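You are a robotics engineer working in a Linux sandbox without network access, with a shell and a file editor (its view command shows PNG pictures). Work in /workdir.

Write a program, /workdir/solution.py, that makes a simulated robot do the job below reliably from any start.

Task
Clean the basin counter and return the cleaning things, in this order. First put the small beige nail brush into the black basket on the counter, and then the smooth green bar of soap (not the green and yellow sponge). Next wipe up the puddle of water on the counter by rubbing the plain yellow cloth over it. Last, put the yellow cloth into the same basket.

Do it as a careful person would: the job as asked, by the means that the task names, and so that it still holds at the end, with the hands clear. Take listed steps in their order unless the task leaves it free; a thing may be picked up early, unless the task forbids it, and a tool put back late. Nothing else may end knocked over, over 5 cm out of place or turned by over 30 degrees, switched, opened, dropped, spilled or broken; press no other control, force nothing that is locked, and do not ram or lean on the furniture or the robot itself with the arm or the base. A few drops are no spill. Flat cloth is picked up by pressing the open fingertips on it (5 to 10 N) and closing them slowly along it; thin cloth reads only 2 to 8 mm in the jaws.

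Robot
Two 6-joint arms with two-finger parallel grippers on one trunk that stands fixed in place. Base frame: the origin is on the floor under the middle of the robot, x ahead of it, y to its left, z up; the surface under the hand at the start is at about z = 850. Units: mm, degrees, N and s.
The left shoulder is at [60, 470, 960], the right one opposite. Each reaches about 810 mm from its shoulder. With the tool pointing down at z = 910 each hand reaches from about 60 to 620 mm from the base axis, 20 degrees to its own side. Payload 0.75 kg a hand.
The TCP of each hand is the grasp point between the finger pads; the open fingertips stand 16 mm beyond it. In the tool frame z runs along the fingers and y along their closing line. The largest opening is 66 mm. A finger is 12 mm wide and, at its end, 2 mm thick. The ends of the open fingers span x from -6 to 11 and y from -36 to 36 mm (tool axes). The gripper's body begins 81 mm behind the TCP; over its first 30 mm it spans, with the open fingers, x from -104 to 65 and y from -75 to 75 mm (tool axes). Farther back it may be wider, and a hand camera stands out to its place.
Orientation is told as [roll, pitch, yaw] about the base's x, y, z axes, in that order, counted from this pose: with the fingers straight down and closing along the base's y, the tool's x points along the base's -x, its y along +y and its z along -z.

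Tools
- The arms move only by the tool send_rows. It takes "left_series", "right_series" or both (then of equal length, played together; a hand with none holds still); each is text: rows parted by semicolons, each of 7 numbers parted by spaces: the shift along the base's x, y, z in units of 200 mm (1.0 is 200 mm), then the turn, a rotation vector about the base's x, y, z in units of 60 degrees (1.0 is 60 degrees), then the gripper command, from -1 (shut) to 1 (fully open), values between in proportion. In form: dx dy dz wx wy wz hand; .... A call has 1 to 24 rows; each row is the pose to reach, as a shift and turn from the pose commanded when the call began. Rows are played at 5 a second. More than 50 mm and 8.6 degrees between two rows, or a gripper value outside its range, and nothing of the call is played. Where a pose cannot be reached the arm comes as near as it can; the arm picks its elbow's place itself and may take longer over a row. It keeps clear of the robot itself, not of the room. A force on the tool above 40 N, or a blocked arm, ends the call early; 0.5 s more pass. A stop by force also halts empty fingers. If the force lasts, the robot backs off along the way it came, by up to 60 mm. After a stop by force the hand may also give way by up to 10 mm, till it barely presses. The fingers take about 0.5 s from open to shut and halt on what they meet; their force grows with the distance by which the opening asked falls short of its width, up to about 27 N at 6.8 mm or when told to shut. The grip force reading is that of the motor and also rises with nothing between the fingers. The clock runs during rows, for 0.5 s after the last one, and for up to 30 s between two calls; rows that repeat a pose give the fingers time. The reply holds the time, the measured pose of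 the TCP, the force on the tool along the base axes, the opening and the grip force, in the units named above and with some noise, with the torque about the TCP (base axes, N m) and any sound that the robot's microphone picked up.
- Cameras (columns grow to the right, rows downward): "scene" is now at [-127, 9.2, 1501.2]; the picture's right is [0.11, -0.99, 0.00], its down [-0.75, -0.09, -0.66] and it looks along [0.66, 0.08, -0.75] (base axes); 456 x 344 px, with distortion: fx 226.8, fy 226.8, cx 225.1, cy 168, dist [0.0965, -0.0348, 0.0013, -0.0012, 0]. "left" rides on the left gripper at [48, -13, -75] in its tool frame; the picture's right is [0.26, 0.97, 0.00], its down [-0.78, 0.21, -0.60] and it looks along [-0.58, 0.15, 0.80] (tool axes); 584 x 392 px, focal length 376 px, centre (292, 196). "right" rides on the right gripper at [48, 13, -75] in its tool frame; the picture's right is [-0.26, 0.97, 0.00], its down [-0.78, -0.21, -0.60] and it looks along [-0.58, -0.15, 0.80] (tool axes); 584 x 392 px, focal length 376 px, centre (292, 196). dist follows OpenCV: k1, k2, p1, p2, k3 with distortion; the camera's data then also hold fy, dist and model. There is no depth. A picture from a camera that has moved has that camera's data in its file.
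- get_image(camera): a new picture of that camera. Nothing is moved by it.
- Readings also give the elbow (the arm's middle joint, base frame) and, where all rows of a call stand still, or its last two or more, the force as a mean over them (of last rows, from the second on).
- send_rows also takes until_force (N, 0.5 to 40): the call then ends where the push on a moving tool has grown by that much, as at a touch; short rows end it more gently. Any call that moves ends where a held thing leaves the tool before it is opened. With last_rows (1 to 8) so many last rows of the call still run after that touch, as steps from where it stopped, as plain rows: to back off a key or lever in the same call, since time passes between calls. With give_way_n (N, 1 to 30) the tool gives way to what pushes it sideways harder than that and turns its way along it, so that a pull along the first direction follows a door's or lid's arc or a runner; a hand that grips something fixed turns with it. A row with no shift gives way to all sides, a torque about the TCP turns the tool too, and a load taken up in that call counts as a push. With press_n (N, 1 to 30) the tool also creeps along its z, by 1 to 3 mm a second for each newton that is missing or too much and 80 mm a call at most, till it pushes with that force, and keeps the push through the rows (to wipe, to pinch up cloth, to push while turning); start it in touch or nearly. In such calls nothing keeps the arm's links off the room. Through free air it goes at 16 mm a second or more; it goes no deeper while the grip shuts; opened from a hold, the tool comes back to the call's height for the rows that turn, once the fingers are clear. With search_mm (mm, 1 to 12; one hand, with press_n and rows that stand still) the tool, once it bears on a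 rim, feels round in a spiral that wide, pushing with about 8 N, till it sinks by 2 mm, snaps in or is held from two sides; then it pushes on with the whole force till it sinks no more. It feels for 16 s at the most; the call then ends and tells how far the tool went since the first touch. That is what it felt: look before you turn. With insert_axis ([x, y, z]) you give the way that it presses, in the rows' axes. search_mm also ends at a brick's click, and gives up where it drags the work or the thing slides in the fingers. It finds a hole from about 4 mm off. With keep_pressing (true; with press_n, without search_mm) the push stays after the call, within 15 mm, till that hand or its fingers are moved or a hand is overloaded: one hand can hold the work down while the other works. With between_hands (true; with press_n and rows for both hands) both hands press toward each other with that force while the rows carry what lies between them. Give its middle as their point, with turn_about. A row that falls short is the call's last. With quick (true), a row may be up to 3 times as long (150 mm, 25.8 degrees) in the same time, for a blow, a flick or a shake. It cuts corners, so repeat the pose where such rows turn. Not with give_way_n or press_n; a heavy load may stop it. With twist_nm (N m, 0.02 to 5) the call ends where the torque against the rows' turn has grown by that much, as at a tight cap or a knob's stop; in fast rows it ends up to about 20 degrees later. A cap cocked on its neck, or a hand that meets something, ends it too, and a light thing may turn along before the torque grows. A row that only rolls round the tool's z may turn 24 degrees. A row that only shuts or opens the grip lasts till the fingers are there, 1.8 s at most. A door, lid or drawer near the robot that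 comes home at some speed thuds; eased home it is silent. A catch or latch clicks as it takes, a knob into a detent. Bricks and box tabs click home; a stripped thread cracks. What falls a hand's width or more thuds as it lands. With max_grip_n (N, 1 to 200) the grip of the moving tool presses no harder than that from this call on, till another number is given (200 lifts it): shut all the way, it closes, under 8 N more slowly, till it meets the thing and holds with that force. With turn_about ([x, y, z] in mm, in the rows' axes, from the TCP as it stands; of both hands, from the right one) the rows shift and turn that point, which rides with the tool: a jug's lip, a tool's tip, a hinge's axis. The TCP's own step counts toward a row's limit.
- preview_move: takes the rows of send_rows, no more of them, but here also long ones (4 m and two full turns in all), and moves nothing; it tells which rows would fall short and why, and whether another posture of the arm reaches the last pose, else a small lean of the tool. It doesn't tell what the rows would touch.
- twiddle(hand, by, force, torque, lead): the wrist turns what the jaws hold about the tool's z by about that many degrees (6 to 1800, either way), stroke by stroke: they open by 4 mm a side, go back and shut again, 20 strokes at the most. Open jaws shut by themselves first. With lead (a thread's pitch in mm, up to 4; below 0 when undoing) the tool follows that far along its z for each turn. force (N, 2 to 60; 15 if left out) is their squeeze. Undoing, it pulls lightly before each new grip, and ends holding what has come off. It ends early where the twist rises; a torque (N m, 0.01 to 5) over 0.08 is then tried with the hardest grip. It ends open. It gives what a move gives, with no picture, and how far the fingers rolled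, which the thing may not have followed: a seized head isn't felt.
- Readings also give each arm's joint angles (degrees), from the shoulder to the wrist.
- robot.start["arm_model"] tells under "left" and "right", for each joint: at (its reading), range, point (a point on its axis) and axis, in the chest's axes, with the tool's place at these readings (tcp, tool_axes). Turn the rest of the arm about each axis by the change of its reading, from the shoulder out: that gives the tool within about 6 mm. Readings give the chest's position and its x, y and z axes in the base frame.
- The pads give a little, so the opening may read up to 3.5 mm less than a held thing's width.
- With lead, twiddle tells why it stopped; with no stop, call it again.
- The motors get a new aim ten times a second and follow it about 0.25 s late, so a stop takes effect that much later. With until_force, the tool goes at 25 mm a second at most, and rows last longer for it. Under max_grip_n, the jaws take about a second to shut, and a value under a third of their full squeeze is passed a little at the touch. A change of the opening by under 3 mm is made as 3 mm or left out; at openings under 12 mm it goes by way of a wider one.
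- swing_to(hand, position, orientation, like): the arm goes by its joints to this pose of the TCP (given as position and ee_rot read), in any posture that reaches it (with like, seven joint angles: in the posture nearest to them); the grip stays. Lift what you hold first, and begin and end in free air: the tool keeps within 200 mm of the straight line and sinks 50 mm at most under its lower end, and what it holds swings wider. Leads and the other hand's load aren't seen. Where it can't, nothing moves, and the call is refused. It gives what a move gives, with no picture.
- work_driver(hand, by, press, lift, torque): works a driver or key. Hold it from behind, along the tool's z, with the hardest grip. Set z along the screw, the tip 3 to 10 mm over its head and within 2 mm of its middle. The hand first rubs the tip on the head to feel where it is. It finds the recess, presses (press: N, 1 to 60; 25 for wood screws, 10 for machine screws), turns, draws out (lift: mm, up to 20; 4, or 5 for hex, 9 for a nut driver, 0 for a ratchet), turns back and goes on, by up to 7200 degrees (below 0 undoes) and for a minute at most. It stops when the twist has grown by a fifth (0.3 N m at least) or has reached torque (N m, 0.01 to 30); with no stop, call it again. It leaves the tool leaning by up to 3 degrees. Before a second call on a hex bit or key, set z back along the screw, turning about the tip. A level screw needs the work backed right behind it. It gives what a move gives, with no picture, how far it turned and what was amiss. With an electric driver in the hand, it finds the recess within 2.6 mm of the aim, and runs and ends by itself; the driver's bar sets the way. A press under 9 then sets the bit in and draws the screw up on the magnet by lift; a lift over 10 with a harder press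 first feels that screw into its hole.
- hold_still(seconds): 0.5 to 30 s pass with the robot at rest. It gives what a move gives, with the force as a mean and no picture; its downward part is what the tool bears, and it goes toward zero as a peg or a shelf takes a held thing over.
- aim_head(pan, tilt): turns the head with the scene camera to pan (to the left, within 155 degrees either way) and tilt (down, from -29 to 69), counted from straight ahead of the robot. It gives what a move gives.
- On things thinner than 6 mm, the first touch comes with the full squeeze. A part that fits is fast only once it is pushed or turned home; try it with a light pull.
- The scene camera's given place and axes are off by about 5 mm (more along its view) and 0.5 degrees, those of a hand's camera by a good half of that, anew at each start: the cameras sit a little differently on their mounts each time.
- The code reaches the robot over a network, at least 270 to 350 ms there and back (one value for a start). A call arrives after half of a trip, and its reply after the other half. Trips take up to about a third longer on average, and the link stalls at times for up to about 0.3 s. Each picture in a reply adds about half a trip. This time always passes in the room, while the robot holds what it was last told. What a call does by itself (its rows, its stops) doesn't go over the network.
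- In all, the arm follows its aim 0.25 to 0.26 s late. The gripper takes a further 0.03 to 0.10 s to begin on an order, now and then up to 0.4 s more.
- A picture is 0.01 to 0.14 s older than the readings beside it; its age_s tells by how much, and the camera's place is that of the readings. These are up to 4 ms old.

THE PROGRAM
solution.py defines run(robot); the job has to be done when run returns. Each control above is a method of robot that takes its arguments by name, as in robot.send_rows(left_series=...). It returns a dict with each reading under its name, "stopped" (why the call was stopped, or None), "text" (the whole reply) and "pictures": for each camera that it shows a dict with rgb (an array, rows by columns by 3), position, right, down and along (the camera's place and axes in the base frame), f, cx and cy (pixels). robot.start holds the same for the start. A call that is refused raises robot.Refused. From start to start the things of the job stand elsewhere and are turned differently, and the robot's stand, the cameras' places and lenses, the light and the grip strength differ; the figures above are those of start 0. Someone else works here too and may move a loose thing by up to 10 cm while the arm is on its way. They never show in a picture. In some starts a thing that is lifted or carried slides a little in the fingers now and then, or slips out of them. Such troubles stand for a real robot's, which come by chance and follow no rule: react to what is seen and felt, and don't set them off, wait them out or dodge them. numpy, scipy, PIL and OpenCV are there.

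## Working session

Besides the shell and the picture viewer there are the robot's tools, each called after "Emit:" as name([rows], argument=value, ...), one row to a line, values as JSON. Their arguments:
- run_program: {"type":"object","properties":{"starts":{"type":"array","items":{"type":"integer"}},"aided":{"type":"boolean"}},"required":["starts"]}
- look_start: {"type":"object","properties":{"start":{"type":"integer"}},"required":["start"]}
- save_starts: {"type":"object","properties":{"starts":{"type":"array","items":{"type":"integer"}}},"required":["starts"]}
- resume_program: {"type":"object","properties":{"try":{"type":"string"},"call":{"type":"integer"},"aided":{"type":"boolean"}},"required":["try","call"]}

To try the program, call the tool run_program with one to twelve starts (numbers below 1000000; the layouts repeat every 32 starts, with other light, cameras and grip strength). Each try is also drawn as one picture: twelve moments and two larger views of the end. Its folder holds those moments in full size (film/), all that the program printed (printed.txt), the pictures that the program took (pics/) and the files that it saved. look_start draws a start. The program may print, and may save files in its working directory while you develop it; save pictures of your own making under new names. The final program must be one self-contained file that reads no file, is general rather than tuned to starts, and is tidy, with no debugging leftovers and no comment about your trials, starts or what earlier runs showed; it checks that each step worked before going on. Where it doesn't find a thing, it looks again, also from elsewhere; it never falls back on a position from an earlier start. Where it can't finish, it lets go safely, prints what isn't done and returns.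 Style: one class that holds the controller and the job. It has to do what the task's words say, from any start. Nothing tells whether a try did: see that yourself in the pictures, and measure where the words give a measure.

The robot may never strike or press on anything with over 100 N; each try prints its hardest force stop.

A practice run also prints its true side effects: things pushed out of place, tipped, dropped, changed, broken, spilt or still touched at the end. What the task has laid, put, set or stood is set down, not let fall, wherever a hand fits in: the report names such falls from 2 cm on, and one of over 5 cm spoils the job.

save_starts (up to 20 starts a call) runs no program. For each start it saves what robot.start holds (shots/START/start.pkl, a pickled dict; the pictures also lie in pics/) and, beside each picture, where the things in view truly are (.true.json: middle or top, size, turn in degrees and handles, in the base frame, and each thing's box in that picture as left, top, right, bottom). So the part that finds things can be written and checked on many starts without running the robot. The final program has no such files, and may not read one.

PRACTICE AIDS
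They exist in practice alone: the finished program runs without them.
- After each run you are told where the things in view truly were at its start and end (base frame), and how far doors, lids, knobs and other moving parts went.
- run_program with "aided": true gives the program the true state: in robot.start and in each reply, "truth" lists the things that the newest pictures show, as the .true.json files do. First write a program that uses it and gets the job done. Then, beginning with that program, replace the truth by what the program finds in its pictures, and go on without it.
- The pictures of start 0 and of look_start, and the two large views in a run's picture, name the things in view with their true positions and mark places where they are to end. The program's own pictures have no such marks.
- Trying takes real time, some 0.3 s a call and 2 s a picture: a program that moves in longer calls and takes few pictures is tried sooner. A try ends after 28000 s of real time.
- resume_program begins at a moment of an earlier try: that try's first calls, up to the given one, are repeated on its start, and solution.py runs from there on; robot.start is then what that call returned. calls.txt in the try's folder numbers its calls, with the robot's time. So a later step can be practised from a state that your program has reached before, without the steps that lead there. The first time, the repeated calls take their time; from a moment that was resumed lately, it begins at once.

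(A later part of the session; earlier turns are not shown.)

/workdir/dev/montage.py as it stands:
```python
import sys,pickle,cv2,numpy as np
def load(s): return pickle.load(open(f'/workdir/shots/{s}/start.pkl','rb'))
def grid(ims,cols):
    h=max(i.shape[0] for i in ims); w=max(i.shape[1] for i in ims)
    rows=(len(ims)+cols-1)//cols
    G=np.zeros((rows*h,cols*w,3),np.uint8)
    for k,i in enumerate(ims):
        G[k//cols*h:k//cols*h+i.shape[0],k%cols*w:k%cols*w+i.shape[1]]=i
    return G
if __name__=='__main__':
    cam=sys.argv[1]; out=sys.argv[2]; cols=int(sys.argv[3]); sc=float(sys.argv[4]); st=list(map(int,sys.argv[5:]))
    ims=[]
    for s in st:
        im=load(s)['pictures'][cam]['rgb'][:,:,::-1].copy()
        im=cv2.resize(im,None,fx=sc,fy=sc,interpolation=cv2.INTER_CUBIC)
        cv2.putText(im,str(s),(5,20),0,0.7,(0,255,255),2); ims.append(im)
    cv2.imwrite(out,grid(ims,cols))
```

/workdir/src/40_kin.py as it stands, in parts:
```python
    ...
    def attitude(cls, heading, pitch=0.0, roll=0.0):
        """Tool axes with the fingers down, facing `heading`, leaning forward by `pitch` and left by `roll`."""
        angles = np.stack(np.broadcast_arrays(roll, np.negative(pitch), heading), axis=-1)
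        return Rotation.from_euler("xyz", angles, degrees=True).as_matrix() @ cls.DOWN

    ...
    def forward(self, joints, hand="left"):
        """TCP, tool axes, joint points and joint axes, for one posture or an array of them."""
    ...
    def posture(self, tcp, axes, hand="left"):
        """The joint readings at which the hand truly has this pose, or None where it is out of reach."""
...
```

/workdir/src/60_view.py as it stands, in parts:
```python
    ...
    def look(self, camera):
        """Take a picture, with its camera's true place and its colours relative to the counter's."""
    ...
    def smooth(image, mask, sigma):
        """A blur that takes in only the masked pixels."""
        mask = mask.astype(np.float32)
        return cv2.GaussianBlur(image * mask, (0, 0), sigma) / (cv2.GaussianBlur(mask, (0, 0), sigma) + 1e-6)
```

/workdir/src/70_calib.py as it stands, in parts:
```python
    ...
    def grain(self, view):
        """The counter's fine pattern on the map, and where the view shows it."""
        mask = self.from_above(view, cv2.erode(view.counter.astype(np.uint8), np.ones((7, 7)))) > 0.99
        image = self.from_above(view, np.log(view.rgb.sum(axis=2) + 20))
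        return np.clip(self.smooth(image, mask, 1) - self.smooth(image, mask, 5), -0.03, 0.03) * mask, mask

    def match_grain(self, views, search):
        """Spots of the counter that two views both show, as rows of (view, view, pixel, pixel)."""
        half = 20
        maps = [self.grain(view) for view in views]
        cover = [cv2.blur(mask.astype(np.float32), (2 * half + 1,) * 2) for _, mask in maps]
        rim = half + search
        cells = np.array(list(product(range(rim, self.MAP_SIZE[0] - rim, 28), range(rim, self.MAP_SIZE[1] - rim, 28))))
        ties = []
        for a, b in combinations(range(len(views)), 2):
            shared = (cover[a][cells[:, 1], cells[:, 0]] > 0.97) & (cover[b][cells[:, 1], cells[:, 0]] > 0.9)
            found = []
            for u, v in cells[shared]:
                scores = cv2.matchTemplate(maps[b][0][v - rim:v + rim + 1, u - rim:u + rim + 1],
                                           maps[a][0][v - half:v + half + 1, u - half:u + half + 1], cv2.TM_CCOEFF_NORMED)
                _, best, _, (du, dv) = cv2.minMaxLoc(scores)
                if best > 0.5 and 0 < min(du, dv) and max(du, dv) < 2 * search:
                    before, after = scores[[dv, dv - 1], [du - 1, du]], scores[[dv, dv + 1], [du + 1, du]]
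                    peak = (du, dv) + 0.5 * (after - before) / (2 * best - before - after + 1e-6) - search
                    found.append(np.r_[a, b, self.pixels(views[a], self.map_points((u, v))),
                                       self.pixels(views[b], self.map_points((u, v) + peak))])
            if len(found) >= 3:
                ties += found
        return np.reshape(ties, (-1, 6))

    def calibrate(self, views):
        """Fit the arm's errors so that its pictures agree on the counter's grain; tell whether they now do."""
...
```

View /workdir/dev/m1.png

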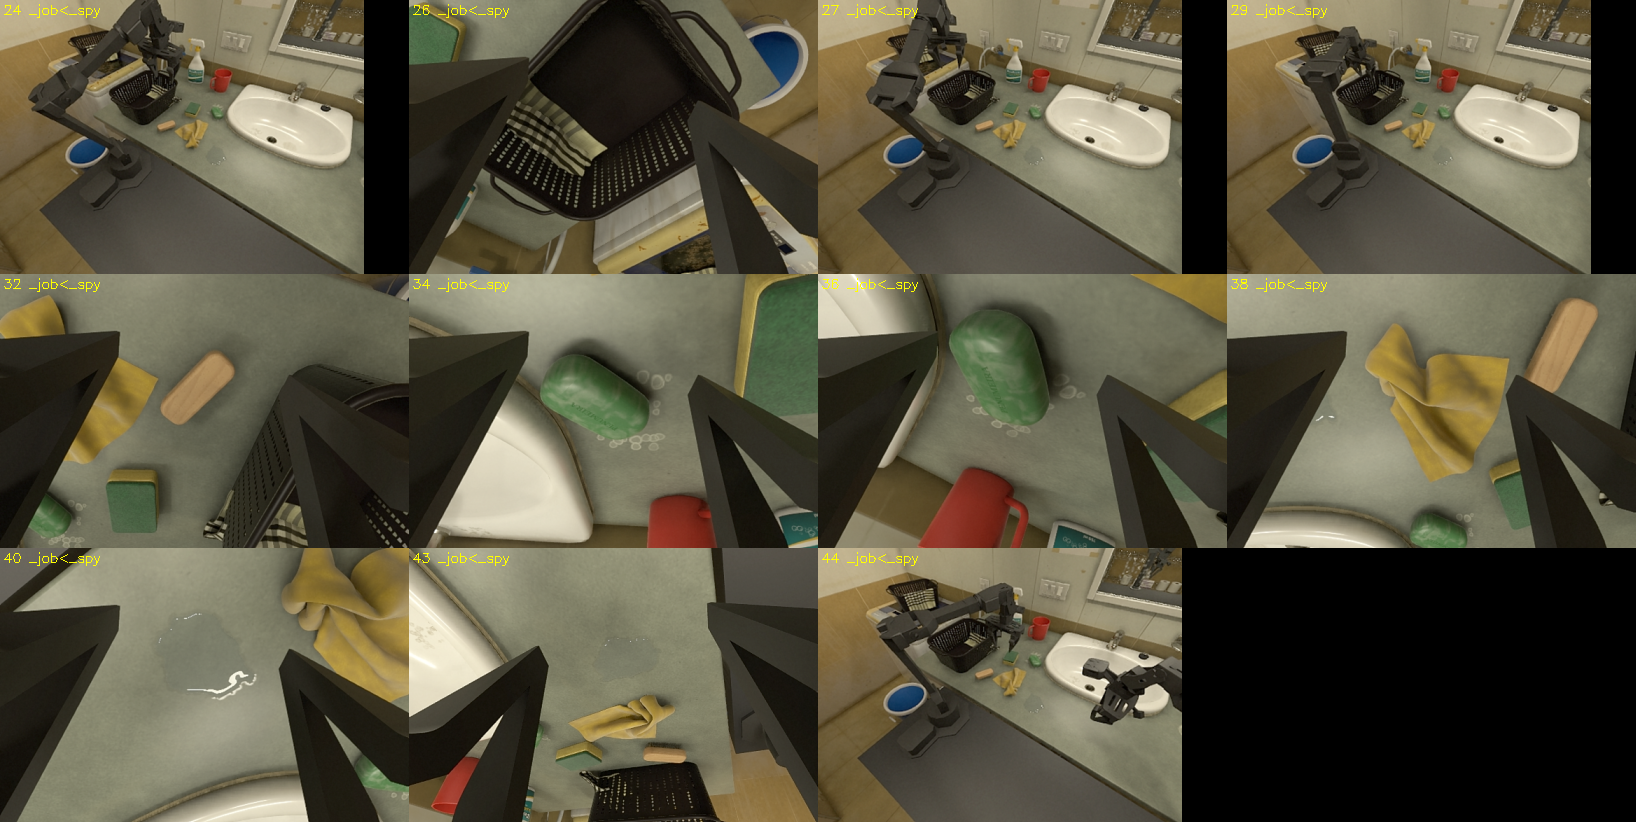

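Emit:
run_program(starts=[0,2,3,4,5,6,7,13,16,20,24,27], aided=true)

```text
start 0: the program ran to its end; ended at 71 s after 44 calls; force stops 0; side effects: none; picture: runs/009_start0/film.png
truly, at the start (base frame, mm): nail brush middle [363.0, 419.0, 867.0], turned -179.0 degrees; bar of soap middle [643.0, 248.0, 865.0], turned -154.0 degrees; yellow duster middle [417.0, 268.0, 865.0], its own corners [[361.0, 261.0, 851.0], [428.0, 270.0, 851.0], [545.0, 247.0, 852.0], [392.0, 368.0, 852.0]], 42% lying open; cleaning basket middle [423.0, 671.0, 923.0], turned -20.0 degrees
truly, at the end (base frame, mm): nail brush middle [363.0, 419.0, 867.0], turned -179.0 degrees; bar of soap middle [643.0, 248.0, 865.0], turned -154.0 degrees; yellow duster middle [417.0, 268.0, 865.0], its own corners [[361.0, 261.0, 851.0], [428.0, 270.0, 851.0], [545.0, 247.0, 852.0], [392.0, 368.0, 852.0]], 42% lying open; cleaning basket middle [423.0, 671.0, 923.0], turned -20.0 degrees; sponge middle [580.0, 370.0, 866.0]
truly, parts that move: top left drawer slides from 0 (shut) to 420 (open) mm: 0 at the start, 0 to 0 on the way, 0 at the end

start 2: the program ran to its end; ended at 72 s after 44 calls; force stops 0; side effects: none; picture: runs/009_start2/film.png
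truly, at the start (base frame, mm): nail brush middle [397.0, 395.0, 867.0], turned -96.0 degrees; cleaning basket top [396.0, 630.0, 854.0], turned -168.0 degrees; bar of soap middle [526.0, 235.0, 865.0], turned -90.0 degrees; yellow duster middle [367.0, 267.0, 865.0], its own corners [[311.0, 262.0, 851.0], [378.0, 271.0, 851.0], [495.0, 247.0, 852.0], [341.0, 362.0, 851.0]], 41% lying open; cleaning basket middle [396.0, 630.0, 923.0], turned -168.0 degrees; sponge middle [530.0, 370.0, 866.0]
truly, at the end (base frame, mm): nail brush middle [397.0, 395.0, 867.0], turned -96.0 degrees; cleaning basket top [396.0, 630.0, 854.0], turned -168.0 degrees; bar of soap middle [526.0, 235.0, 865.0], turned -90.0 degrees; yellow duster middle [367.0, 267.0, 865.0], its own corners [[311.0, 262.0, 851.0], [378.0, 271.0, 851.0], [495.0, 247.0, 852.0], [341.0, 362.0, 851.0]], 41% lying open; cleaning basket middle [396.0, 630.0, 923.0], turned -168.0 degrees; sponge middle [530.0, 370.0, 866.0]; checked cloth middle [530.0, 646.0, 871.0], its own corners [[482.0, 536.0, 867.0], [451.0, 741.0, 855.0], [490.0, 730.0, 859.0], [508.0, 533.0, 905.0]], 44% lying open
truly, parts that move: top left drawer slides from 0 (shut) to 420 (open) mm: 0 at the start, 0 to 0 on the way, 0 at the end

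start 3: the program ran to its end; ended at 69 s after 44 calls; force stops 0; side effects: none; picture: runs/009_start3/film.png
truly, at the start (base frame, mm): nail brush middle [277.0, 393.0, 867.0], turned 67.0 degrees; bar of soap middle [620.0, 258.0, 865.0], turned 105.0 degrees; yellow duster middle [417.0, 268.0, 865.0], its own corners [[361.0, 261.0, 851.0], [428.0, 270.0, 851.0], [545.0, 247.0, 852.0], [392.0, 368.0, 852.0]], 42% lying open; cleaning basket middle [498.0, 652.0, 923.0], turned 169.0 degrees; sponge middle [580.0, 370.0, 866.0]
truly, at the end (base frame, mm): nail brush middle [277.0, 393.0, 867.0], turned 67.0 degrees; bar of soap middle [620.0, 258.0, 865.0], turned 105.0 degrees; yellow duster middle [417.0, 268.0, 865.0], its own corners [[361.0, 261.0, 851.0], [428.0, 270.0, 851.0], [545.0, 247.0, 852.0], [392.0, 368.0, 852.0]], 42% lying open; cleaning basket middle [498.0, 652.0, 923.0], turned 169.0 degrees; sponge middle [580.0, 370.0, 866.0]; checked cloth middle [627.0, 613.0, 871.0], its own corners [[539.0, 532.0, 867.0], [593.0, 732.0, 855.0], [624.0, 706.0, 858.0], [562.0, 518.0, 905.0]], 44% lying open
truly, parts that move: glass spray trigger turns from 0 (shut) to 20 (open) degrees: -0 at the start, -0 to -0 on the way, -0 at the end; top left drawer slides from 0 (shut) to 420 (open) mm: 0 at the start, 0 to 0 on the way, 0 at the end

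start 4: the program ran to its end; ended at 70 s after 44 calls; force stops 0; side effects: none; picture: runs/009_start4/film.png
truly, at the start (base frame, mm): nail brush middle [348.0, 441.0, 867.0], turned 139.0 degrees; bar of soap middle [661.0, 302.0, 865.0], turned -59.0 degrees; yellow duster middle [467.0, 318.0, 865.0], its own corners [[411.0, 311.0, 851.0], [478.0, 320.0, 851.0], [595.0, 297.0, 852.0], [442.0, 418.0, 852.0]], 42% lying open; cleaning basket middle [485.0, 740.0, 923.0], turned -160.0 degrees
truly, at the end (base frame, mm): nail brush middle [348.0, 441.0, 867.0], turned 139.0 degrees; bar of soap middle [661.0, 302.0, 865.0], turned -59.0 degrees; yellow duster middle [467.0, 318.0, 865.0], its own corners [[411.0, 311.0, 851.0], [478.0, 320.0, 851.0], [595.0, 297.0, 852.0], [442.0, 418.0, 852.0]], 42% lying open; cleaning basket middle [485.0, 740.0, 923.0], turned -160.0 degrees; sponge middle [630.0, 420.0, 866.0]
truly, parts that move: top left drawer slides from 0 (shut) to 420 (open) mm: 0 at the start, 0 to 0 on the way, 0 at the end

start 5: the program ran to its end; ended at 73 s after 44 calls; force stops 0; side effects: none; picture: runs/009_start5/film.png
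truly, at the start (base frame, mm): nail brush middle [369.0, 449.0, 867.0], turned 102.0 degrees; bar of soap middle [701.0, 291.0, 865.0], turned -43.0 degrees; yellow duster middle [467.0, 318.0, 865.0], its own corners [[411.0, 311.0, 851.0], [478.0, 320.0, 851.0], [595.0, 297.0, 852.0], [442.0, 418.0, 852.0]], 42% lying open; cleaning basket middle [470.0, 763.0, 923.0], turned 177.0 degrees
truly, at the end (base frame, mm): nail brush middle [369.0, 449.0, 867.0], turned 102.0 degrees; bar of soap middle [674.0, 306.0, 865.0], turned -42.0 degrees; yellow duster middle [467.0, 318.0, 865.0], its own corners [[411.0, 311.0, 851.0], [478.0, 320.0, 851.0], [595.0, 297.0, 852.0], [442.0, 418.0, 852.0]], 42% lying open; cleaning basket middle [470.0, 763.0, 923.0], turned 177.0 degrees; sponge middle [630.0, 420.0, 866.0]
truly, parts that move: top left drawer slides from 0 (shut) to 420 (open) mm: 0 at the start, 0 to 0 on the way, 0 at the end; fan switch turns from 8 (shut) to -8 (open) degrees: 8 at the start, 8 to 8 on the way, 8 at the end

start 6: the program ran to its end; ended at 68 s after 44 calls; force stops 0; side effects: none; picture: runs/009_start6/film.png
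truly, at the start (base frame, mm): nail brush middle [308.0, 444.0, 867.0], turned -119.0 degrees; cleaning basket top [416.0, 690.0, 854.0], turned -167.0 degrees; bar of soap middle [545.0, 275.0, 865.0], turned -167.0 degrees; yellow duster middle [367.0, 268.0, 865.0], its own corners [[311.0, 261.0, 851.0], [378.0, 270.0, 851.0], [495.0, 247.0, 852.0], [342.0, 368.0, 852.0]], 42% lying open; cleaning basket middle [416.0, 690.0, 923.0], turned -167.0 degrees; sponge middle [530.0, 370.0, 866.0]
truly, at the end (base frame, mm): nail brush middle [308.0, 444.0, 867.0], turned -119.0 degrees; bar of soap middle [545.0, 275.0, 865.0], turned -167.0 degrees; yellow duster middle [367.0, 268.0, 865.0], its own corners [[311.0, 261.0, 851.0], [378.0, 270.0, 851.0], [495.0, 247.0, 852.0], [342.0, 368.0, 852.0]], 42% lying open; cleaning basket middle [416.0, 690.0, 923.0], turned -167.0 degrees; sponge middle [530.0, 370.0, 866.0]
truly, parts that move: top left drawer slides from 0 (shut) to 420 (open) mm: 0 at the start, 0 to 0 on the way, 0 at the end; glass spray trigger turns from 0 (shut) to 20 (open) degrees: -0 at the start, -0 to -0 on the way, -0 at the end

start 7: the program ran to its end; ended at 71 s after 44 calls; force stops 0; side effects: none; picture: runs/009_start7/film.png
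truly, at the start (base frame, mm): nail brush middle [345.0, 453.0, 867.0], turned -154.0 degrees; cleaning basket top [376.0, 717.0, 854.0], turned 77.0 degrees; bar of soap middle [662.0, 310.0, 865.0], turned 39.0 degrees; yellow duster middle [417.0, 318.0, 865.0], its own corners [[361.0, 311.0, 851.0], [428.0, 320.0, 851.0], [545.0, 297.0, 852.0], [392.0, 418.0, 852.0]], 42% lying open; cleaning basket middle [376.0, 717.0, 923.0], turned 77.0 degrees; checked cloth middle [334.0, 589.0, 871.0], its own corners [[254.0, 679.0, 870.0], [453.0, 620.0, 855.0], [426.0, 589.0, 857.0], [241.0, 656.0, 905.0]], 44% lying open; sponge middle [580.0, 420.0, 866.0]
truly, at the end (base frame, mm): nail brush middle [345.0, 453.0, 867.0], turned -154.0 degrees; bar of soap middle [662.0, 310.0, 865.0], turned 39.0 degrees; yellow duster middle [417.0, 318.0, 865.0], its own corners [[361.0, 311.0, 851.0], [428.0, 320.0, 851.0], [545.0, 297.0, 852.0], [392.0, 418.0, 852.0]], 42% lying open; cleaning basket middle [376.0, 717.0, 923.0], turned 77.0 degrees; sponge middle [580.0, 420.0, 866.0]; checked cloth middle [334.0, 589.0, 871.0], its own corners [[254.0, 679.0, 870.0], [453.0, 620.0, 855.0], [426.0, 589.0, 857.0], [241.0, 656.0, 905.0]], 44% lying open
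truly, parts that move: top left drawer slides from 0 (shut) to 420 (open) mm: 0 at the start, 0 to 0 on the way, 0 at the end; fan switch turns from 8 (shut) to -8 (open) degrees: 8 at the start, 8 to 8 on the way, 8 at the end; mirror light switch turns from 8 (shut) to -8 (open) degrees: -8 at the start, -8 to -8 on the way, -8 at the end; room light switch turns from 8 (shut) to -8 (open) degrees: -8 at the start, -8 to -8 on the way, -8 at the end

start 13: the program ran to its end; ended at 70 s after 44 calls; force stops 0; side effects: none; picture: runs/009_start13/film.png
truly, at the start (base frame, mm): nail brush middle [510.0, 392.0, 867.0], turned -22.0 degrees; bar of soap middle [683.0, 208.0, 865.0], turned 16.0 degrees; yellow duster middle [467.0, 218.0, 865.0], its own corners [[411.0, 211.0, 851.0], [478.0, 220.0, 851.0], [595.0, 197.0, 852.0], [442.0, 318.0, 852.0]], 42% lying open; cleaning basket middle [453.0, 596.0, 923.0], turned 172.0 degrees
truly, at the end (base frame, mm): nail brush middle [510.0, 392.0, 867.0], turned -22.0 degrees; cleaning basket top [453.0, 596.0, 854.0], turned 172.0 degrees; bar of soap middle [683.0, 208.0, 865.0], turned 16.0 degrees; yellow duster middle [467.0, 218.0, 865.0], its own corners [[411.0, 211.0, 851.0], [478.0, 220.0, 851.0], [595.0, 197.0, 852.0], [442.0, 318.0, 852.0]], 42% lying open; cleaning basket middle [453.0, 596.0, 923.0], turned 172.0 degrees; sponge middle [630.0, 320.0, 866.0]; checked cloth middle [584.0, 564.0, 870.0], its own corners [[500.0, 478.0, 868.0], [543.0, 681.0, 855.0], [578.0, 657.0, 858.0], [524.0, 466.0, 905.0]], 44% lying open
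truly, parts that move: top left drawer slides from 0 (shut) to 420 (open) mm: 0 at the start, 0 to 0 on the way, 0 at the end; fan switch turns from 8 (shut) to -8 (open) degrees: 8 at the start, 8 to 8 on the way, 8 at the end

start 16: the program ran to its end; ended at 73 s after 44 calls; force stops 0; side effects: none; picture: runs/009_start16/film.png
truly, at the start (base frame, mm): nail brush middle [420.0, 554.0, 867.0], turned -104.0 degrees; bar of soap middle [672.0, 289.0, 865.0], turned -172.0 degrees; yellow duster middle [417.0, 318.0, 865.0], its own corners [[361.0, 311.0, 851.0], [428.0, 320.0, 851.0], [545.0, 297.0, 852.0], [392.0, 418.0, 852.0]], 42% lying open; cleaning basket middle [490.0, 763.0, 923.0], turned -176.0 degrees
truly, at the end (base frame, mm): nail brush middle [420.0, 554.0, 867.0], turned -104.0 degrees; bar of soap middle [672.0, 289.0, 865.0], turned -172.0 degrees; yellow duster middle [417.0, 318.0, 865.0], its own corners [[361.0, 311.0, 851.0], [428.0, 320.0, 851.0], [545.0, 297.0, 852.0], [392.0, 418.0, 852.0]], 42% lying open; cleaning basket middle [490.0, 763.0, 923.0], turned -176.0 degrees; sponge middle [580.0, 420.0, 866.0]
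truly, parts that move: top left drawer slides from 0 (shut) to 420 (open) mm: 0 at the start, 0 to 0 on the way, 0 at the end; fan switch turns from 8 (shut) to -8 (open) degrees: 8 at the start, 8 to 8 on the way, 8 at the end; mirror light switch turns from 8 (shut) to -8 (open) degrees: -8 at the start, -8 to -8 on the way, -8 at the end; basin tap turns from 0 (shut) to 90 (open) degrees: 0 at the start, 0 to 0 on the way, 0 at the end

start 20: the program ran to its end; ended at 68 s after 44 calls; force stops 0; side effects: none; picture: runs/009_start20/film.png
truly, at the start (base frame, mm): nail brush middle [390.0, 469.0, 867.0], turned 2.0 degrees; cleaning basket top [396.0, 659.0, 854.0], turned -177.0 degrees; bar of soap middle [592.0, 260.0, 865.0], turned 143.0 degrees; yellow duster middle [367.0, 268.0, 865.0], its own corners [[311.0, 261.0, 851.0], [378.0, 270.0, 851.0], [495.0, 247.0, 852.0], [342.0, 368.0, 852.0]], 42% lying open; cleaning basket middle [396.0, 659.0, 923.0], turned -177.0 degrees; sponge middle [530.0, 370.0, 866.0]
truly, at the end (base frame, mm): nail brush middle [390.0, 469.0, 867.0], turned 2.0 degrees; bar of soap middle [592.0, 260.0, 865.0], turned 143.0 degrees; yellow duster middle [367.0, 268.0, 865.0], its own corners [[311.0, 261.0, 851.0], [378.0, 270.0, 851.0], [495.0, 247.0, 852.0], [342.0, 368.0, 852.0]], 42% lying open; cleaning basket middle [396.0, 659.0, 923.0], turned -177.0 degrees; sponge middle [530.0, 370.0, 866.0]; checked cloth middle [531.0, 653.0, 870.0], its own corners [[468.0, 553.0, 863.0], [467.0, 760.0, 855.0], [504.0, 743.0, 859.0], [491.0, 546.0, 904.0]], 44% lying open
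truly, parts that move: glass spray trigger turns from 0 (shut) to 20 (open) degrees: -0 at the start, -0 to -0 on the way, -0 at the end; top left drawer slides from 0 (shut) to 420 (open) mm: 0 at the start, 0 to 0 on the way, 0 at the end; fan switch turns from 8 (shut) to -8 (open) degrees: 8 at the start, 8 to 8 on the way, 8 at the end

start 24: the program ran to its end; ended at 69 s after 44 calls; force stops 0; side effects: none; picture: runs/009_start24/film.png
truly, at the start (base frame, mm): nail brush middle [476.0, 348.0, 867.0], turned 151.0 degrees; cleaning basket top [439.0, 546.0, 854.0], turned -177.0 degrees; bar of soap middle [614.0, 203.0, 865.0], turned 56.0 degrees; yellow duster middle [466.0, 220.0, 865.0], its own corners [[407.0, 212.0, 851.0], [479.0, 220.0, 851.0], [580.0, 201.0, 877.0], [439.0, 322.0, 851.0]], 43% lying open; cleaning basket middle [439.0, 546.0, 923.0], turned -177.0 degrees
truly, at the end (base frame, mm): nail brush middle [476.0, 348.0, 867.0], turned 151.0 degrees; cleaning basket top [439.0, 546.0, 854.0], turned -177.0 degrees; bar of soap middle [614.0, 203.0, 865.0], turned 56.0 degrees; yellow duster middle [466.0, 220.0, 865.0], its own corners [[407.0, 212.0, 851.0], [479.0, 220.0, 851.0], [580.0, 201.0, 877.0], [439.0, 322.0, 851.0]], 43% lying open; cleaning basket middle [439.0, 546.0, 923.0], turned -177.0 degrees; sponge middle [630.0, 320.0, 866.0]; checked cloth middle [574.0, 539.0, 871.0], its own corners [[509.0, 439.0, 868.0], [512.0, 646.0, 855.0], [550.0, 630.0, 859.0], [534.0, 432.0, 904.0]], 43% lying open
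truly, parts that move: top left drawer slides from 0 (shut) to 420 (open) mm: 0 at the start, 0 to 0 on the way, 0 at the end

start 27: the program ran to its end; ended at 72 s after 44 calls; force stops 0; side effects: none; picture: runs/009_start27/film.png
truly, at the start (base frame, mm): nail brush middle [315.0, 417.0, 867.0], turned -166.0 degrees; bar of soap middle [611.0, 248.0, 865.0], turned 117.0 degrees; yellow duster middle [367.0, 268.0, 865.0], its own corners [[311.0, 261.0, 851.0], [378.0, 270.0, 851.0], [495.0, 247.0, 852.0], [342.0, 368.0, 852.0]], 42% lying open; cleaning basket middle [436.0, 662.0, 923.0], turned -156.0 degrees; sponge middle [530.0, 370.0, 866.0]
truly, at the end (base frame, mm): nail brush middle [315.0, 417.0, 867.0], turned -166.0 degrees; cleaning basket top [436.0, 662.0, 854.0], turned -156.0 degrees; bar of soap middle [611.0, 248.0, 865.0], turned 117.0 degrees; yellow duster middle [367.0, 268.0, 865.0], its own corners [[311.0, 261.0, 851.0], [378.0, 270.0, 851.0], [495.0, 247.0, 852.0], [342.0, 368.0, 852.0]], 42% lying open; cleaning basket middle [436.0, 662.0, 923.0], turned -156.0 degrees; sponge middle [530.0, 370.0, 866.0]
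truly, parts that move: top left drawer slides from 0 (shut) to 420 (open) mm: 0 at the start, 0 to 0 on the way, 0 at the end; fan switch turns from 8 (shut) to -8 (open) degrees: 8 at the start, 8 to 8 on the way, 8 at the end; mirror light switch turns from 8 (shut) to -8 (open) degrees: -8 at the start, -8 to -8 on the way, -8 at the end; room light switch turns from 8 (shut) to -8 (open) degrees: -8 at the start, -8 to -8 on the way, -8 at the end
```

```bash
cd /workdir && grep -h 'calibration\|unreach\|True\|False' runs/009*/moves.txt | cut -c1-220; grep -h 'reach\|leant' runs/009*/moves.txt | cut -c1-250
cat > dev/offline.py <<'EOF'
import pickle,sys,glob,importlib.util,numpy as np,cv2,os
from types import SimpleNamespace as NS
sys.path.insert(0,'/workdir/dev')
from montage import grid
src=''.join(open(f).read() for f in sorted(glob.glob('/workdir/src/*.py')))
M={}; exec(compile(src,'src','exec'),M); CC=M['CounterCleaner']
CC.note=lambda s,*a: print('   #',*a) if getattr(s,'verbose',0) else None
class Fake:
    class Refused(Exception): pass
    def get_image(s,camera): return s.next
class Run:
    def __init__(s,d):
        s.d=d; s.L=pickle.load(open(d+'/log.pkl','rb')); f=Fake(); f.start=s.L[0][1]; s.f=f; s.c=CC(f)
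        st=pickle.load(open(d+'/state.pkl','rb'))
        for k in ('errors','finger_shifts','counter_hue'): setattr(s.c,k,st[k])
        s.st=st
        s.n=int(d.split('start')[-1])
        s.T=truth(s.n)
    def view(s,i):
        j=i
        while 'left_position' not in s.L[j][1]: j-=1
        s.c.state=s.L[j][1]; s.f.next=s.L[i][1]
        return s.c.look(list(s.L[i][1]['pictures'])[0])
    def pics(s,cam=None): return [i for i,(t,r) in enumerate(s.L) if i and r.get('pictures') and (cam is None or cam in r['pictures'])]
def truth(n):
    import json
    T={}
    for f in glob.glob(f'/workdir/shots/{n%32}/pics/*.true.json'):
        j=json.load(open(f)); j=j if isinstance(j,list) else j.get('things',j)
        for t in j:
            if 'centre' in t: T[t['name']]=t
    return T
def bgr(v,g=.75): return (255*(v.rgb[:,:,::-1].clip(0,255)/255.)**g).astype(np.uint8).copy()
def runs(*pats): return [Run(d) for p in pats for d in sorted(glob.glob('/workdir/runs/'+p),key=lambda d:int(d.split('start')[-1]))]
EOF
cat shots/0/pics/000_scene.true.json | head -c 1800; python - <<'EOF'
import sys; sys.path.insert(0,'/workdir/dev')
from offline import *
R=runs('008*','009*')
print(np.mean([r.c.finger_shifts for r in R],0), np.std([r.c.finger_shifts for r in R],0))
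print(np.round(np.mean([r.c.errors for r in R],0),2)); print(np.round(np.std([r.c.errors for r in R],0),2))
print(R[0].pics(), R[0].T.keys())
EOF
```

```text
   # 22 calibration 469 0.1 [0.01, 0.21, -0.5, -0.49, -1.22, -0.77, 0.0, -0.02, 0.03, -0.22, 0.05, 0.0, -0.21, -0.45, -3.97, 0.07, -0.06, 0.0, -0.61] [-0.8 -0.3 -3.8] [[6.0, -7.0], [0.0, -8.0]]
   # 22 True
   # 22 calibration 512 0.12 [0.05, -0.36, 0.16, 4.13, -0.54, -1.18, -0.0, 0.01, -0.06, -0.15, 0.2, 0.0, 0.04, -0.85, -1.37, 0.03, -0.08, 0.05, -0.47] [ 0.1 -0.8 -2. ] [[6.0, -2.0], [2.0, -2.0]]
   # 22 True
   # 22 calibration 567 0.15 [-0.19, -0.18, -0.59, -6.51, -0.81, 0.74, 0.0, 0.03, 0.24, 0.1, -0.27, -0.0, 1.36, -1.55, 0.68, -0.09, 0.01, 0.18, 1.74] [ 0.8 -0.8  0.9] [[3.0, 6.0], [4.0, 6.0]]
   # 22 True
   # 22 calibration 383 0.16 [-0.02, 0.4, -0.52, -0.53, 1.68, 2.24, -0.0, -0.02, 0.01, -0.07, 0.09, -0.0, 0.83, 2.74, 1.16, -0.16, -0.1, -0.19, -0.76] [0.4 2.4 0.9] [[-11.0, 0.0], [-7.0, 2.0]]
   # 22 True
   # 22 calibration 387 0.14 [0.01, -0.46, 0.36, 0.72, -1.24, -5.1, 0.0, 0.03, 0.04, 0.17, -0.01, -0.0, -2.41, 0.54, 3.74, -0.08, 0.12, 0.21, 0.17] [-3.   1.   3.6] [[-8.0, -6.0], [6.0, -3.0]]
   # 22 True
   # 22 calibration 341 0.14 [-0.04, 0.14, 0.1, 3.6, 0.65, 2.18, -0.0, -0.01, 0.01, -0.01, -0.08, -0.0, -0.27, 1.56, 1.65, 0.05, 0.04, -0.11, 1.78] [-0.7  1.1  1.9] [[-6.0, 0.0], [1.0, 1.0]]
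   # 22 True
   # 22 calibration 410 0.19 [0.04, -0.33, -1.19, 3.94, -3.69, 2.92, 0.0, 0.01, 0.36, 0.62, -0.38, 0.0, -4.88, 0.01, 4.94, -0.2, 0.03, 0.16, -0.05] [-5.7  0.9  4.6] [[-7.0, -17.0], [13.0, -9.0]]
   # 22 True
   # 22 calibration 648 0.16 [-0.04, 0.39, -1.25, -1.97, 1.12, 3.31, -0.0, -0.01, 0.13, 0.08, 0.07, -0.0, 2.72, -3.62, -3.03, -0.02, -0.04, 0.06, -0.58] [ 3.  -3.3 -2.8] [[16.0, 10.0], [5.0, 7.0]]
   # 22 True
   # 22 calibration 367 0.2 [0.04, -0.11, -0.42, -0.23, 0.22, 3.99, -0.0, 0.01, 0.08, 0.18, -0.06, 0.0, 0.34, 3.2, -0.62, 0.07, 0.14, 0.15, -0.32] [ 0.4  3.6 -0.8] [[-13.0, -3.0], [-12.0, -1.0]]
   # 22 True
   # 22 calibration 425 0.15 [0.04, 0.17, 0.11, -2.48, -0.94, -1.86, 0.0, 0.0, -0.05, -0.06, 0.1, 0.0, -1.81, -2.32, -0.26, -0.15, -0.33, -0.15, 0.75] [-2.5 -1.9 -0.4] [[10.0, -8.0], [12.0, -6.0]]
   # 22 True
   # 22 calibration 62 0.12 [-0.02, -0.1, 0.06, 2.51, -0.18, -2.66, -0.0, 0.0, -0.01, -0.08, 0.06, -0.0, -0.54, 2.38, 4.57, 0.1, -0.15, -0.01, 0.57] [0.  2.6 4.8] [[-15.0, 4.0], [-2.0, 8.0]]
   # 22 False
   # 22 calibration 310 0.1 [0.0, 0.11, 0.11, -2.03, 0.6, -3.32, -0.0, -0.01, -0.07, 0.04, 0.13, 0.0, 0.43, 3.13, 0.13, -0.01, -0.09, -0.04, -1.11] [-0.1  2.9  0.4] [[-12.0, -3.0], [-8.0, -1.0]]
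   # 22 True
{"time_s": 0.0, "things": [{"name": "nail brush", "centre": [363.0, 419.0, 867.0], "size": [95.0, 36.0, 34.0], "yaw": -179.0, "tilt": 0, "foot_top_z": [850.0, 884.0], "box": [116, 162, 136, 185]}, {"name": "bar of soap", "centre": [643.0, 248.0, 865.0], "size": [87.0, 57.0, 30.0], "yaw": -154.0, "tilt": 0, "foot_top_z": [850.0, 880.0], "box": [184, 121, 199, 137]}, {"name": "yellow duster", "centre": [417.0, 268.0, 865.0], "corners": [[478.0, 338.0, 851.0], [392.0, 368.0, 852.0], [357.0, 217.0, 869.0], [545.0, 247.0, 852.0]], "top_z": 899.0, "own_corners": [[361.0, 261.0, 851.0], [428.0, 270.0, 851.0], [545.0, 247.0, 852.0], [392.0, 368.0, 852.0]], "lies_open": 0.42, "box": [145, 146, 187, 186]}, {"name": "cleaning basket", "centre": [423.0, 671.0, 923.0], "size": [383.0, 262.0, 146.0], "yaw": -20.0, "tilt": 0, "foot_top_z": [850.0, 996.0], "handles": [[249.0, 736.0, 992.0], [597.0, 606.0, 992.0]], "box": [-13, 99, 113, 193]}]}[[-1.85714286 -1.64285714]
 [ 1.         -0.14285714]] [[9.34159013 6.75708245]
 [6.81385144 5.27605295]]
[-0.01  0.03 -0.39  0.32 -0.46  0.34  0.   -0.    0.06  0.08 -0.01  0.
 -0.21  0.3   0.41 -0.02 -0.03  0.02 -0.1 ]
[0.06 0.28 0.57 2.88 1.6  2.78 0.   0.02 0.13 0.24 0.16 0.   1.8  2.03
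 2.56 0.13 0.12 0.12 0.97]
[2, 4, 6, 8, 10, 12, 14, 16, 18, 20, 22, 24, 26, 27, 29, 32, 34, 36, 38, 40, 43, 44] dict_keys(['nail brush', 'bar of soap', 'yellow duster', 'cleaning basket', 'sponge'])
```

```bash
cd /workdir && python - <<'EOF'
import sys; sys.path.insert(0,'/workdir/dev')
from offline import *
r=Run('runs/009_start24'); c=r.c; print(c.counter_hue)
ims=[];ims2=[]
for i in (4,6,10,16):
    v=r.view(i); ims.append(bgr(v)); g,m=c.grain(v); ims2.append(cv2.resize(cv2.cvtColor(np.clip(128+g*4000,0,255).astype(np.uint8),cv2.COLOR_GRAY2BGR),(584,474)))
cv2.imwrite('dev/m1.png',cv2.resize(grid(ims+ims2,4),None,fx=.75,fy=.75,interpolation=cv2.INTER_AREA))
EOF
```

```text
{'scene': array([-0.00419353, -0.25474852], dtype=float32), 'left': array([ 0.02530313, -0.30921978], dtype=float32), 'right': array([-0.01868385, -0.28533202], dtype=float32)}
```

View /workdir/dev/m1.png

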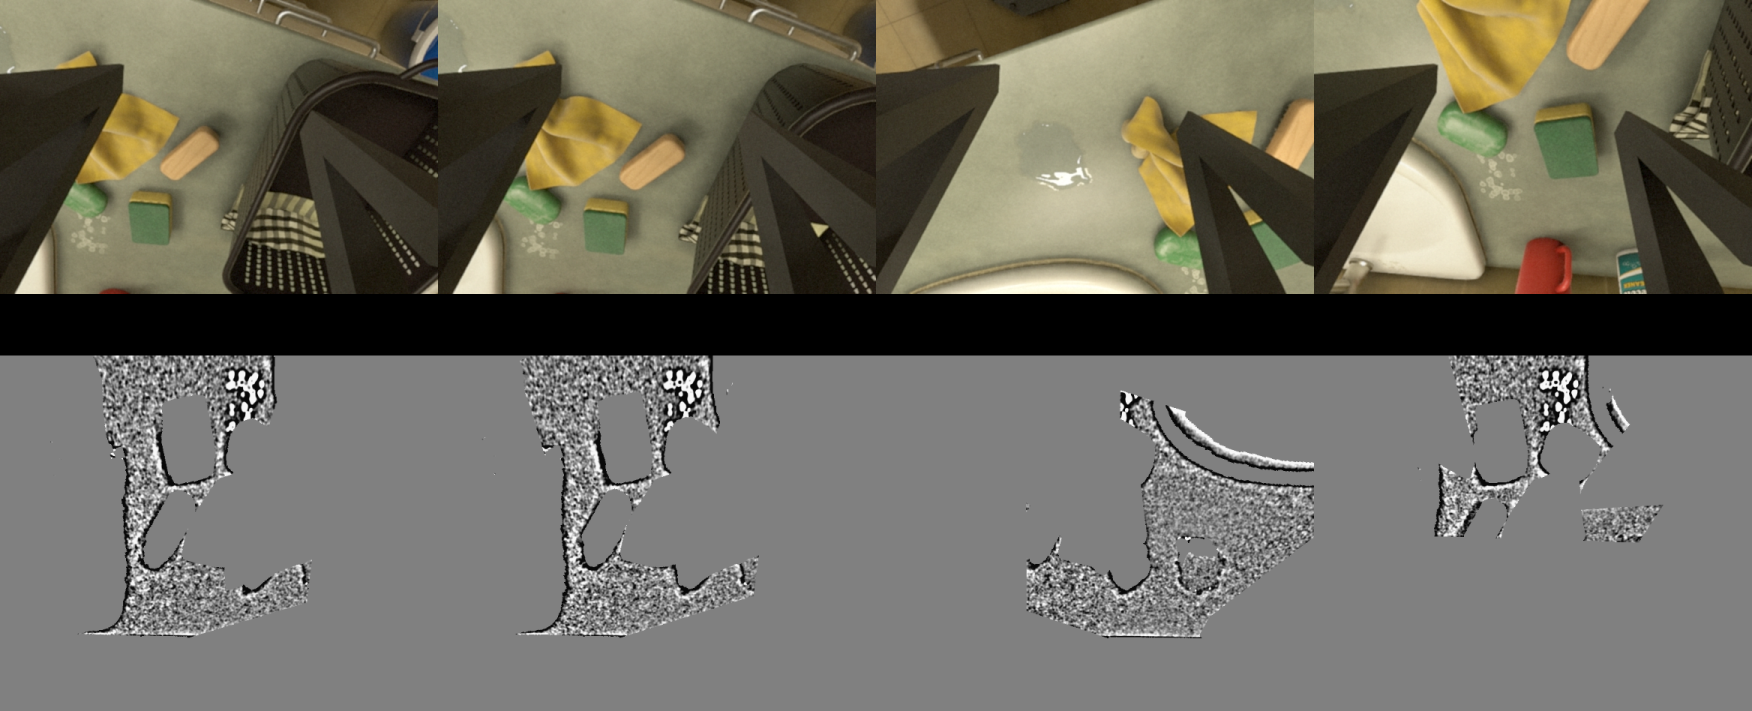

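```bash
cd /workdir && cat > dev/t1.py <<'EOF'
import sys,time; sys.path.insert(0,'/workdir/dev')
from offline import *
import offline
base=offline.src
def variant(s1,s2,half,thr,clip=0.03,er=7):
    s=base.replace('self.smooth(image, mask, 1) - self.smooth(image, mask, 5), -0.03, 0.03',f'self.smooth(image, mask, {s1}) - self.smooth(image, mask, {s2}), -{clip}, {clip}').replace('half = 20',f'half = {half}').replace('best > 0.5',f'best > {thr}').replace('np.ones((7, 7))',f'np.ones(({er},{er}))')
    M={}; exec(s,M); C=M['CounterCleaner']; C.note=lambda s,*a: setattr(s,'last',a); return C
R=runs('009_start24','009_start4','009_start27','009_start0','009_start6','009_start7')
V=[[r.view(i) for i in range(4,23,2)] for r in R]
for par in [(1,5,20,.5),(1.5,6,20,.5),(1.5,6,24,.45,.02),(2,8,24,.5,.02),(1.3,5,24,.4,.02)]:
    C=variant(*par); out=[]; t=time.time()
    for r,vs in zip(R,V):
        c=C(r.f); c.counter_hue=r.c.counter_hue
        for v in vs: v.origin,v.axes=v.as_read
        c.calibrate(vs)
        q=c.posture(np.array([500,350,870.]),c.attitude(0)); q2=r.c.posture(np.array([500,350,870.]),c.attitude(0))
        out.append(f'{c.last[1]} {c.last[2]} d{np.round(c.forward(q)[0]-c.forward(q2)[0],1)}')
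    print(par,round(time.time()-t),' | '.join(out))
EOF
python dev/t1.py
```

```text
(1, 5, 20, 0.5) 8 578 0.15 d[ 0.2  0.5 -0.6] | 620 0.2 d[ 0.  -0.1  0.2] | 855 0.19 d[-0.1  0.   0.2] | 788 0.1 d[-0.1 -0.  -0.1] | 145 0.17 d[ 0.9 -0.4 -0. ] | 565 0.1 d[-0.  0. -0.]
(1.5, 6, 20, 0.5) 8 613 0.21 d[ 0.3  0.5 -0.5] | 741 0.25 d[-0.  -0.3 -0.1] | 856 0.22 d[ 0.1 -0.   0.1] | 797 0.14 d[ 0.   0.  -0.1] | 332 0.28 d[0.8 0.7 0.2] | 564 0.13 d[ 0.  -0.  -0.2]
(1.5, 6, 24, 0.45, 0.02) 8 481 0.17 d[ 0.2  0.2 -0.4] | 625 0.24 d[-0.1 -0.4 -0.3] | 736 0.2 d[-0.1 -0.2  0.2] | 627 0.12 d[ 0.2  0.3 -0.3] | 345 0.27 d[0.5 0.7 0.3] | 420 0.12 d[ 0.  -0.1 -0.1]
(2, 8, 24, 0.5, 0.02) 10 463 0.28 d[ 0.2  0.6 -0.3] | 618 0.3 d[-0.1 -0.2 -0.3] | 734 0.25 d[ 0.1 -0.5  0.2] | 626 0.17 d[ 0.3  0.6 -0.4] | 443 0.39 d[0.2 0.3 0.9] | 418 0.18 d[ 0.1  0.2 -0.4]
(1.3, 5, 24, 0.4, 0.02) 8 484 0.15 d[ 0.1  0.2 -0.4] | 636 0.22 d[-0.1 -0.3 -0.3] | 736 0.19 d[-0.2 -0.2  0.2] | 627 0.1 d[ 0.1  0.1 -0.3] | 322 0.25 d[ 0.4 -0.1  0.1] | 419 0.1 d[-0.  -0.1 -0. ]
```

```bash
cd /workdir && grep -l 'False' runs/009*/moves.txt; python - <<'EOF'
import sys; sys.path.insert(0,'/workdir/dev')
from offline import *
r=Run('runs/009_start6'); c=r.c; print(c.counter_hue)
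ims=[];ims2=[]
for i in (4,10,16):
    v=r.view(i); ims.append(bgr(v)); g,m=c.grain(v); ims2.append(cv2.resize(cv2.cvtColor(np.clip(128+g*4000,0,255).astype(np.uint8),cv2.COLOR_GRAY2BGR),(482,392)))
cv2.imwrite('dev/m1.png',cv2.resize(grid(ims+ims2,3),None,fx=.7,fy=.7,interpolation=cv2.INTER_AREA))
EOF
```

```text
runs/009_start6/moves.txt
{'scene': array([ 0.02895408, -0.27892914], dtype=float32), 'left': array([ 0.0182725 , -0.26690197], dtype=float32), 'right': array([ 0.04978859, -0.27685115], dtype=float32)}
```

View /workdir/dev/m1.png

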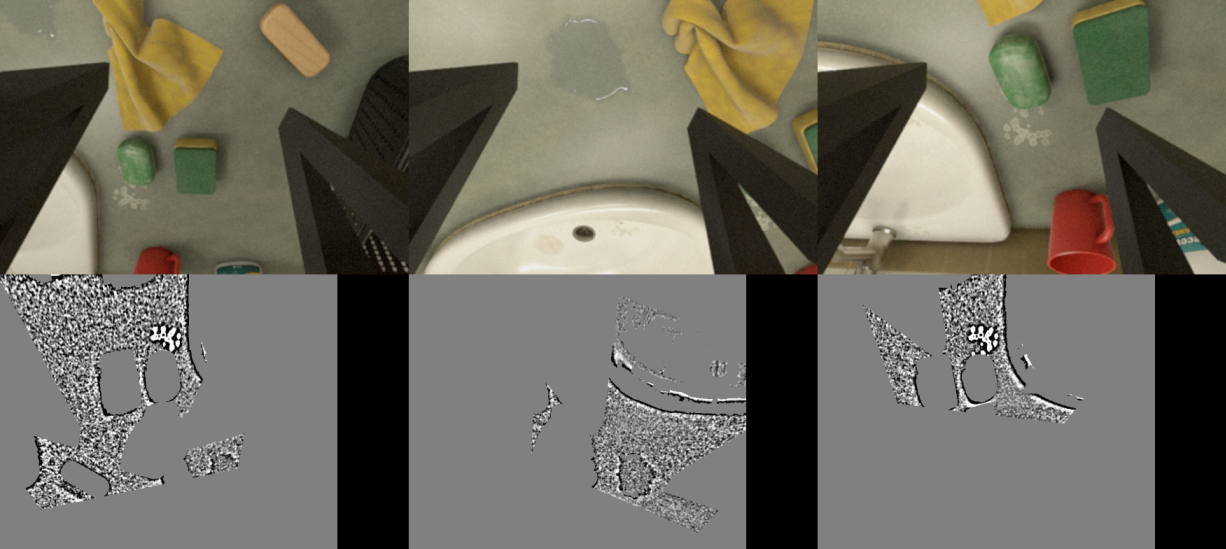

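```bash
cd /workdir && sed -i 's/self.smooth(image, mask, 1) - self.smooth(image, mask, 5)/self.smooth(image, mask, 1.4) - self.smooth(image, mask, 6)/; s/best > 0.5 and/best > 0.48 and/' src/70_calib.py
cat > dev/t2.py <<'EOF'
import sys,time; sys.path.insert(0,'/workdir/dev')
from offline import *
R=runs('008*','009*')
def masks(v):
    a,b,l=v.red,v.blue,v.light
    return {'brush':(a>0.14)&(a<0.45)&(b<-0.45*a)&(b>-1.3*a)&(l>-0.35),'cloth':(a>0.06)&(a<0.4)&(b<-0.25)&(b<-1.45*a)&(l>-0.6),'green':(a<-0.1)&(b<0.03)&(l>-0.8)}
cam=sys.argv[1]; ims=[]
for r in R[int(sys.argv[2]):int(sys.argv[3])]:
  for i in map(int,sys.argv[4:]):
    v=r.view(i); im=bgr(v); m=masks(v)
    for k,col in (('brush',(255,0,255)),('cloth',(255,128,0)),('green',(0,0,255))):
        cs,_=cv2.findContours((m[k]&v.free).astype(np.uint8),cv2.RETR_LIST,cv2.CHAIN_APPROX_NONE); cv2.drawContours(im,cs,-1,col,1)
    im[~v.free]//=2
    ims.append(im if cam!='scene' else cv2.resize(im[80:220,110:300],None,fx=3,fy=3,interpolation=cv2.INTER_NEAREST))
cv2.imwrite('dev/m1.png',cv2.resize(grid(ims,4),None,fx=.7,fy=.7,interpolation=cv2.INTER_AREA))
EOF
python dev/t2.py left 0 3 26 32 34 38
```

```text
(no output)
```

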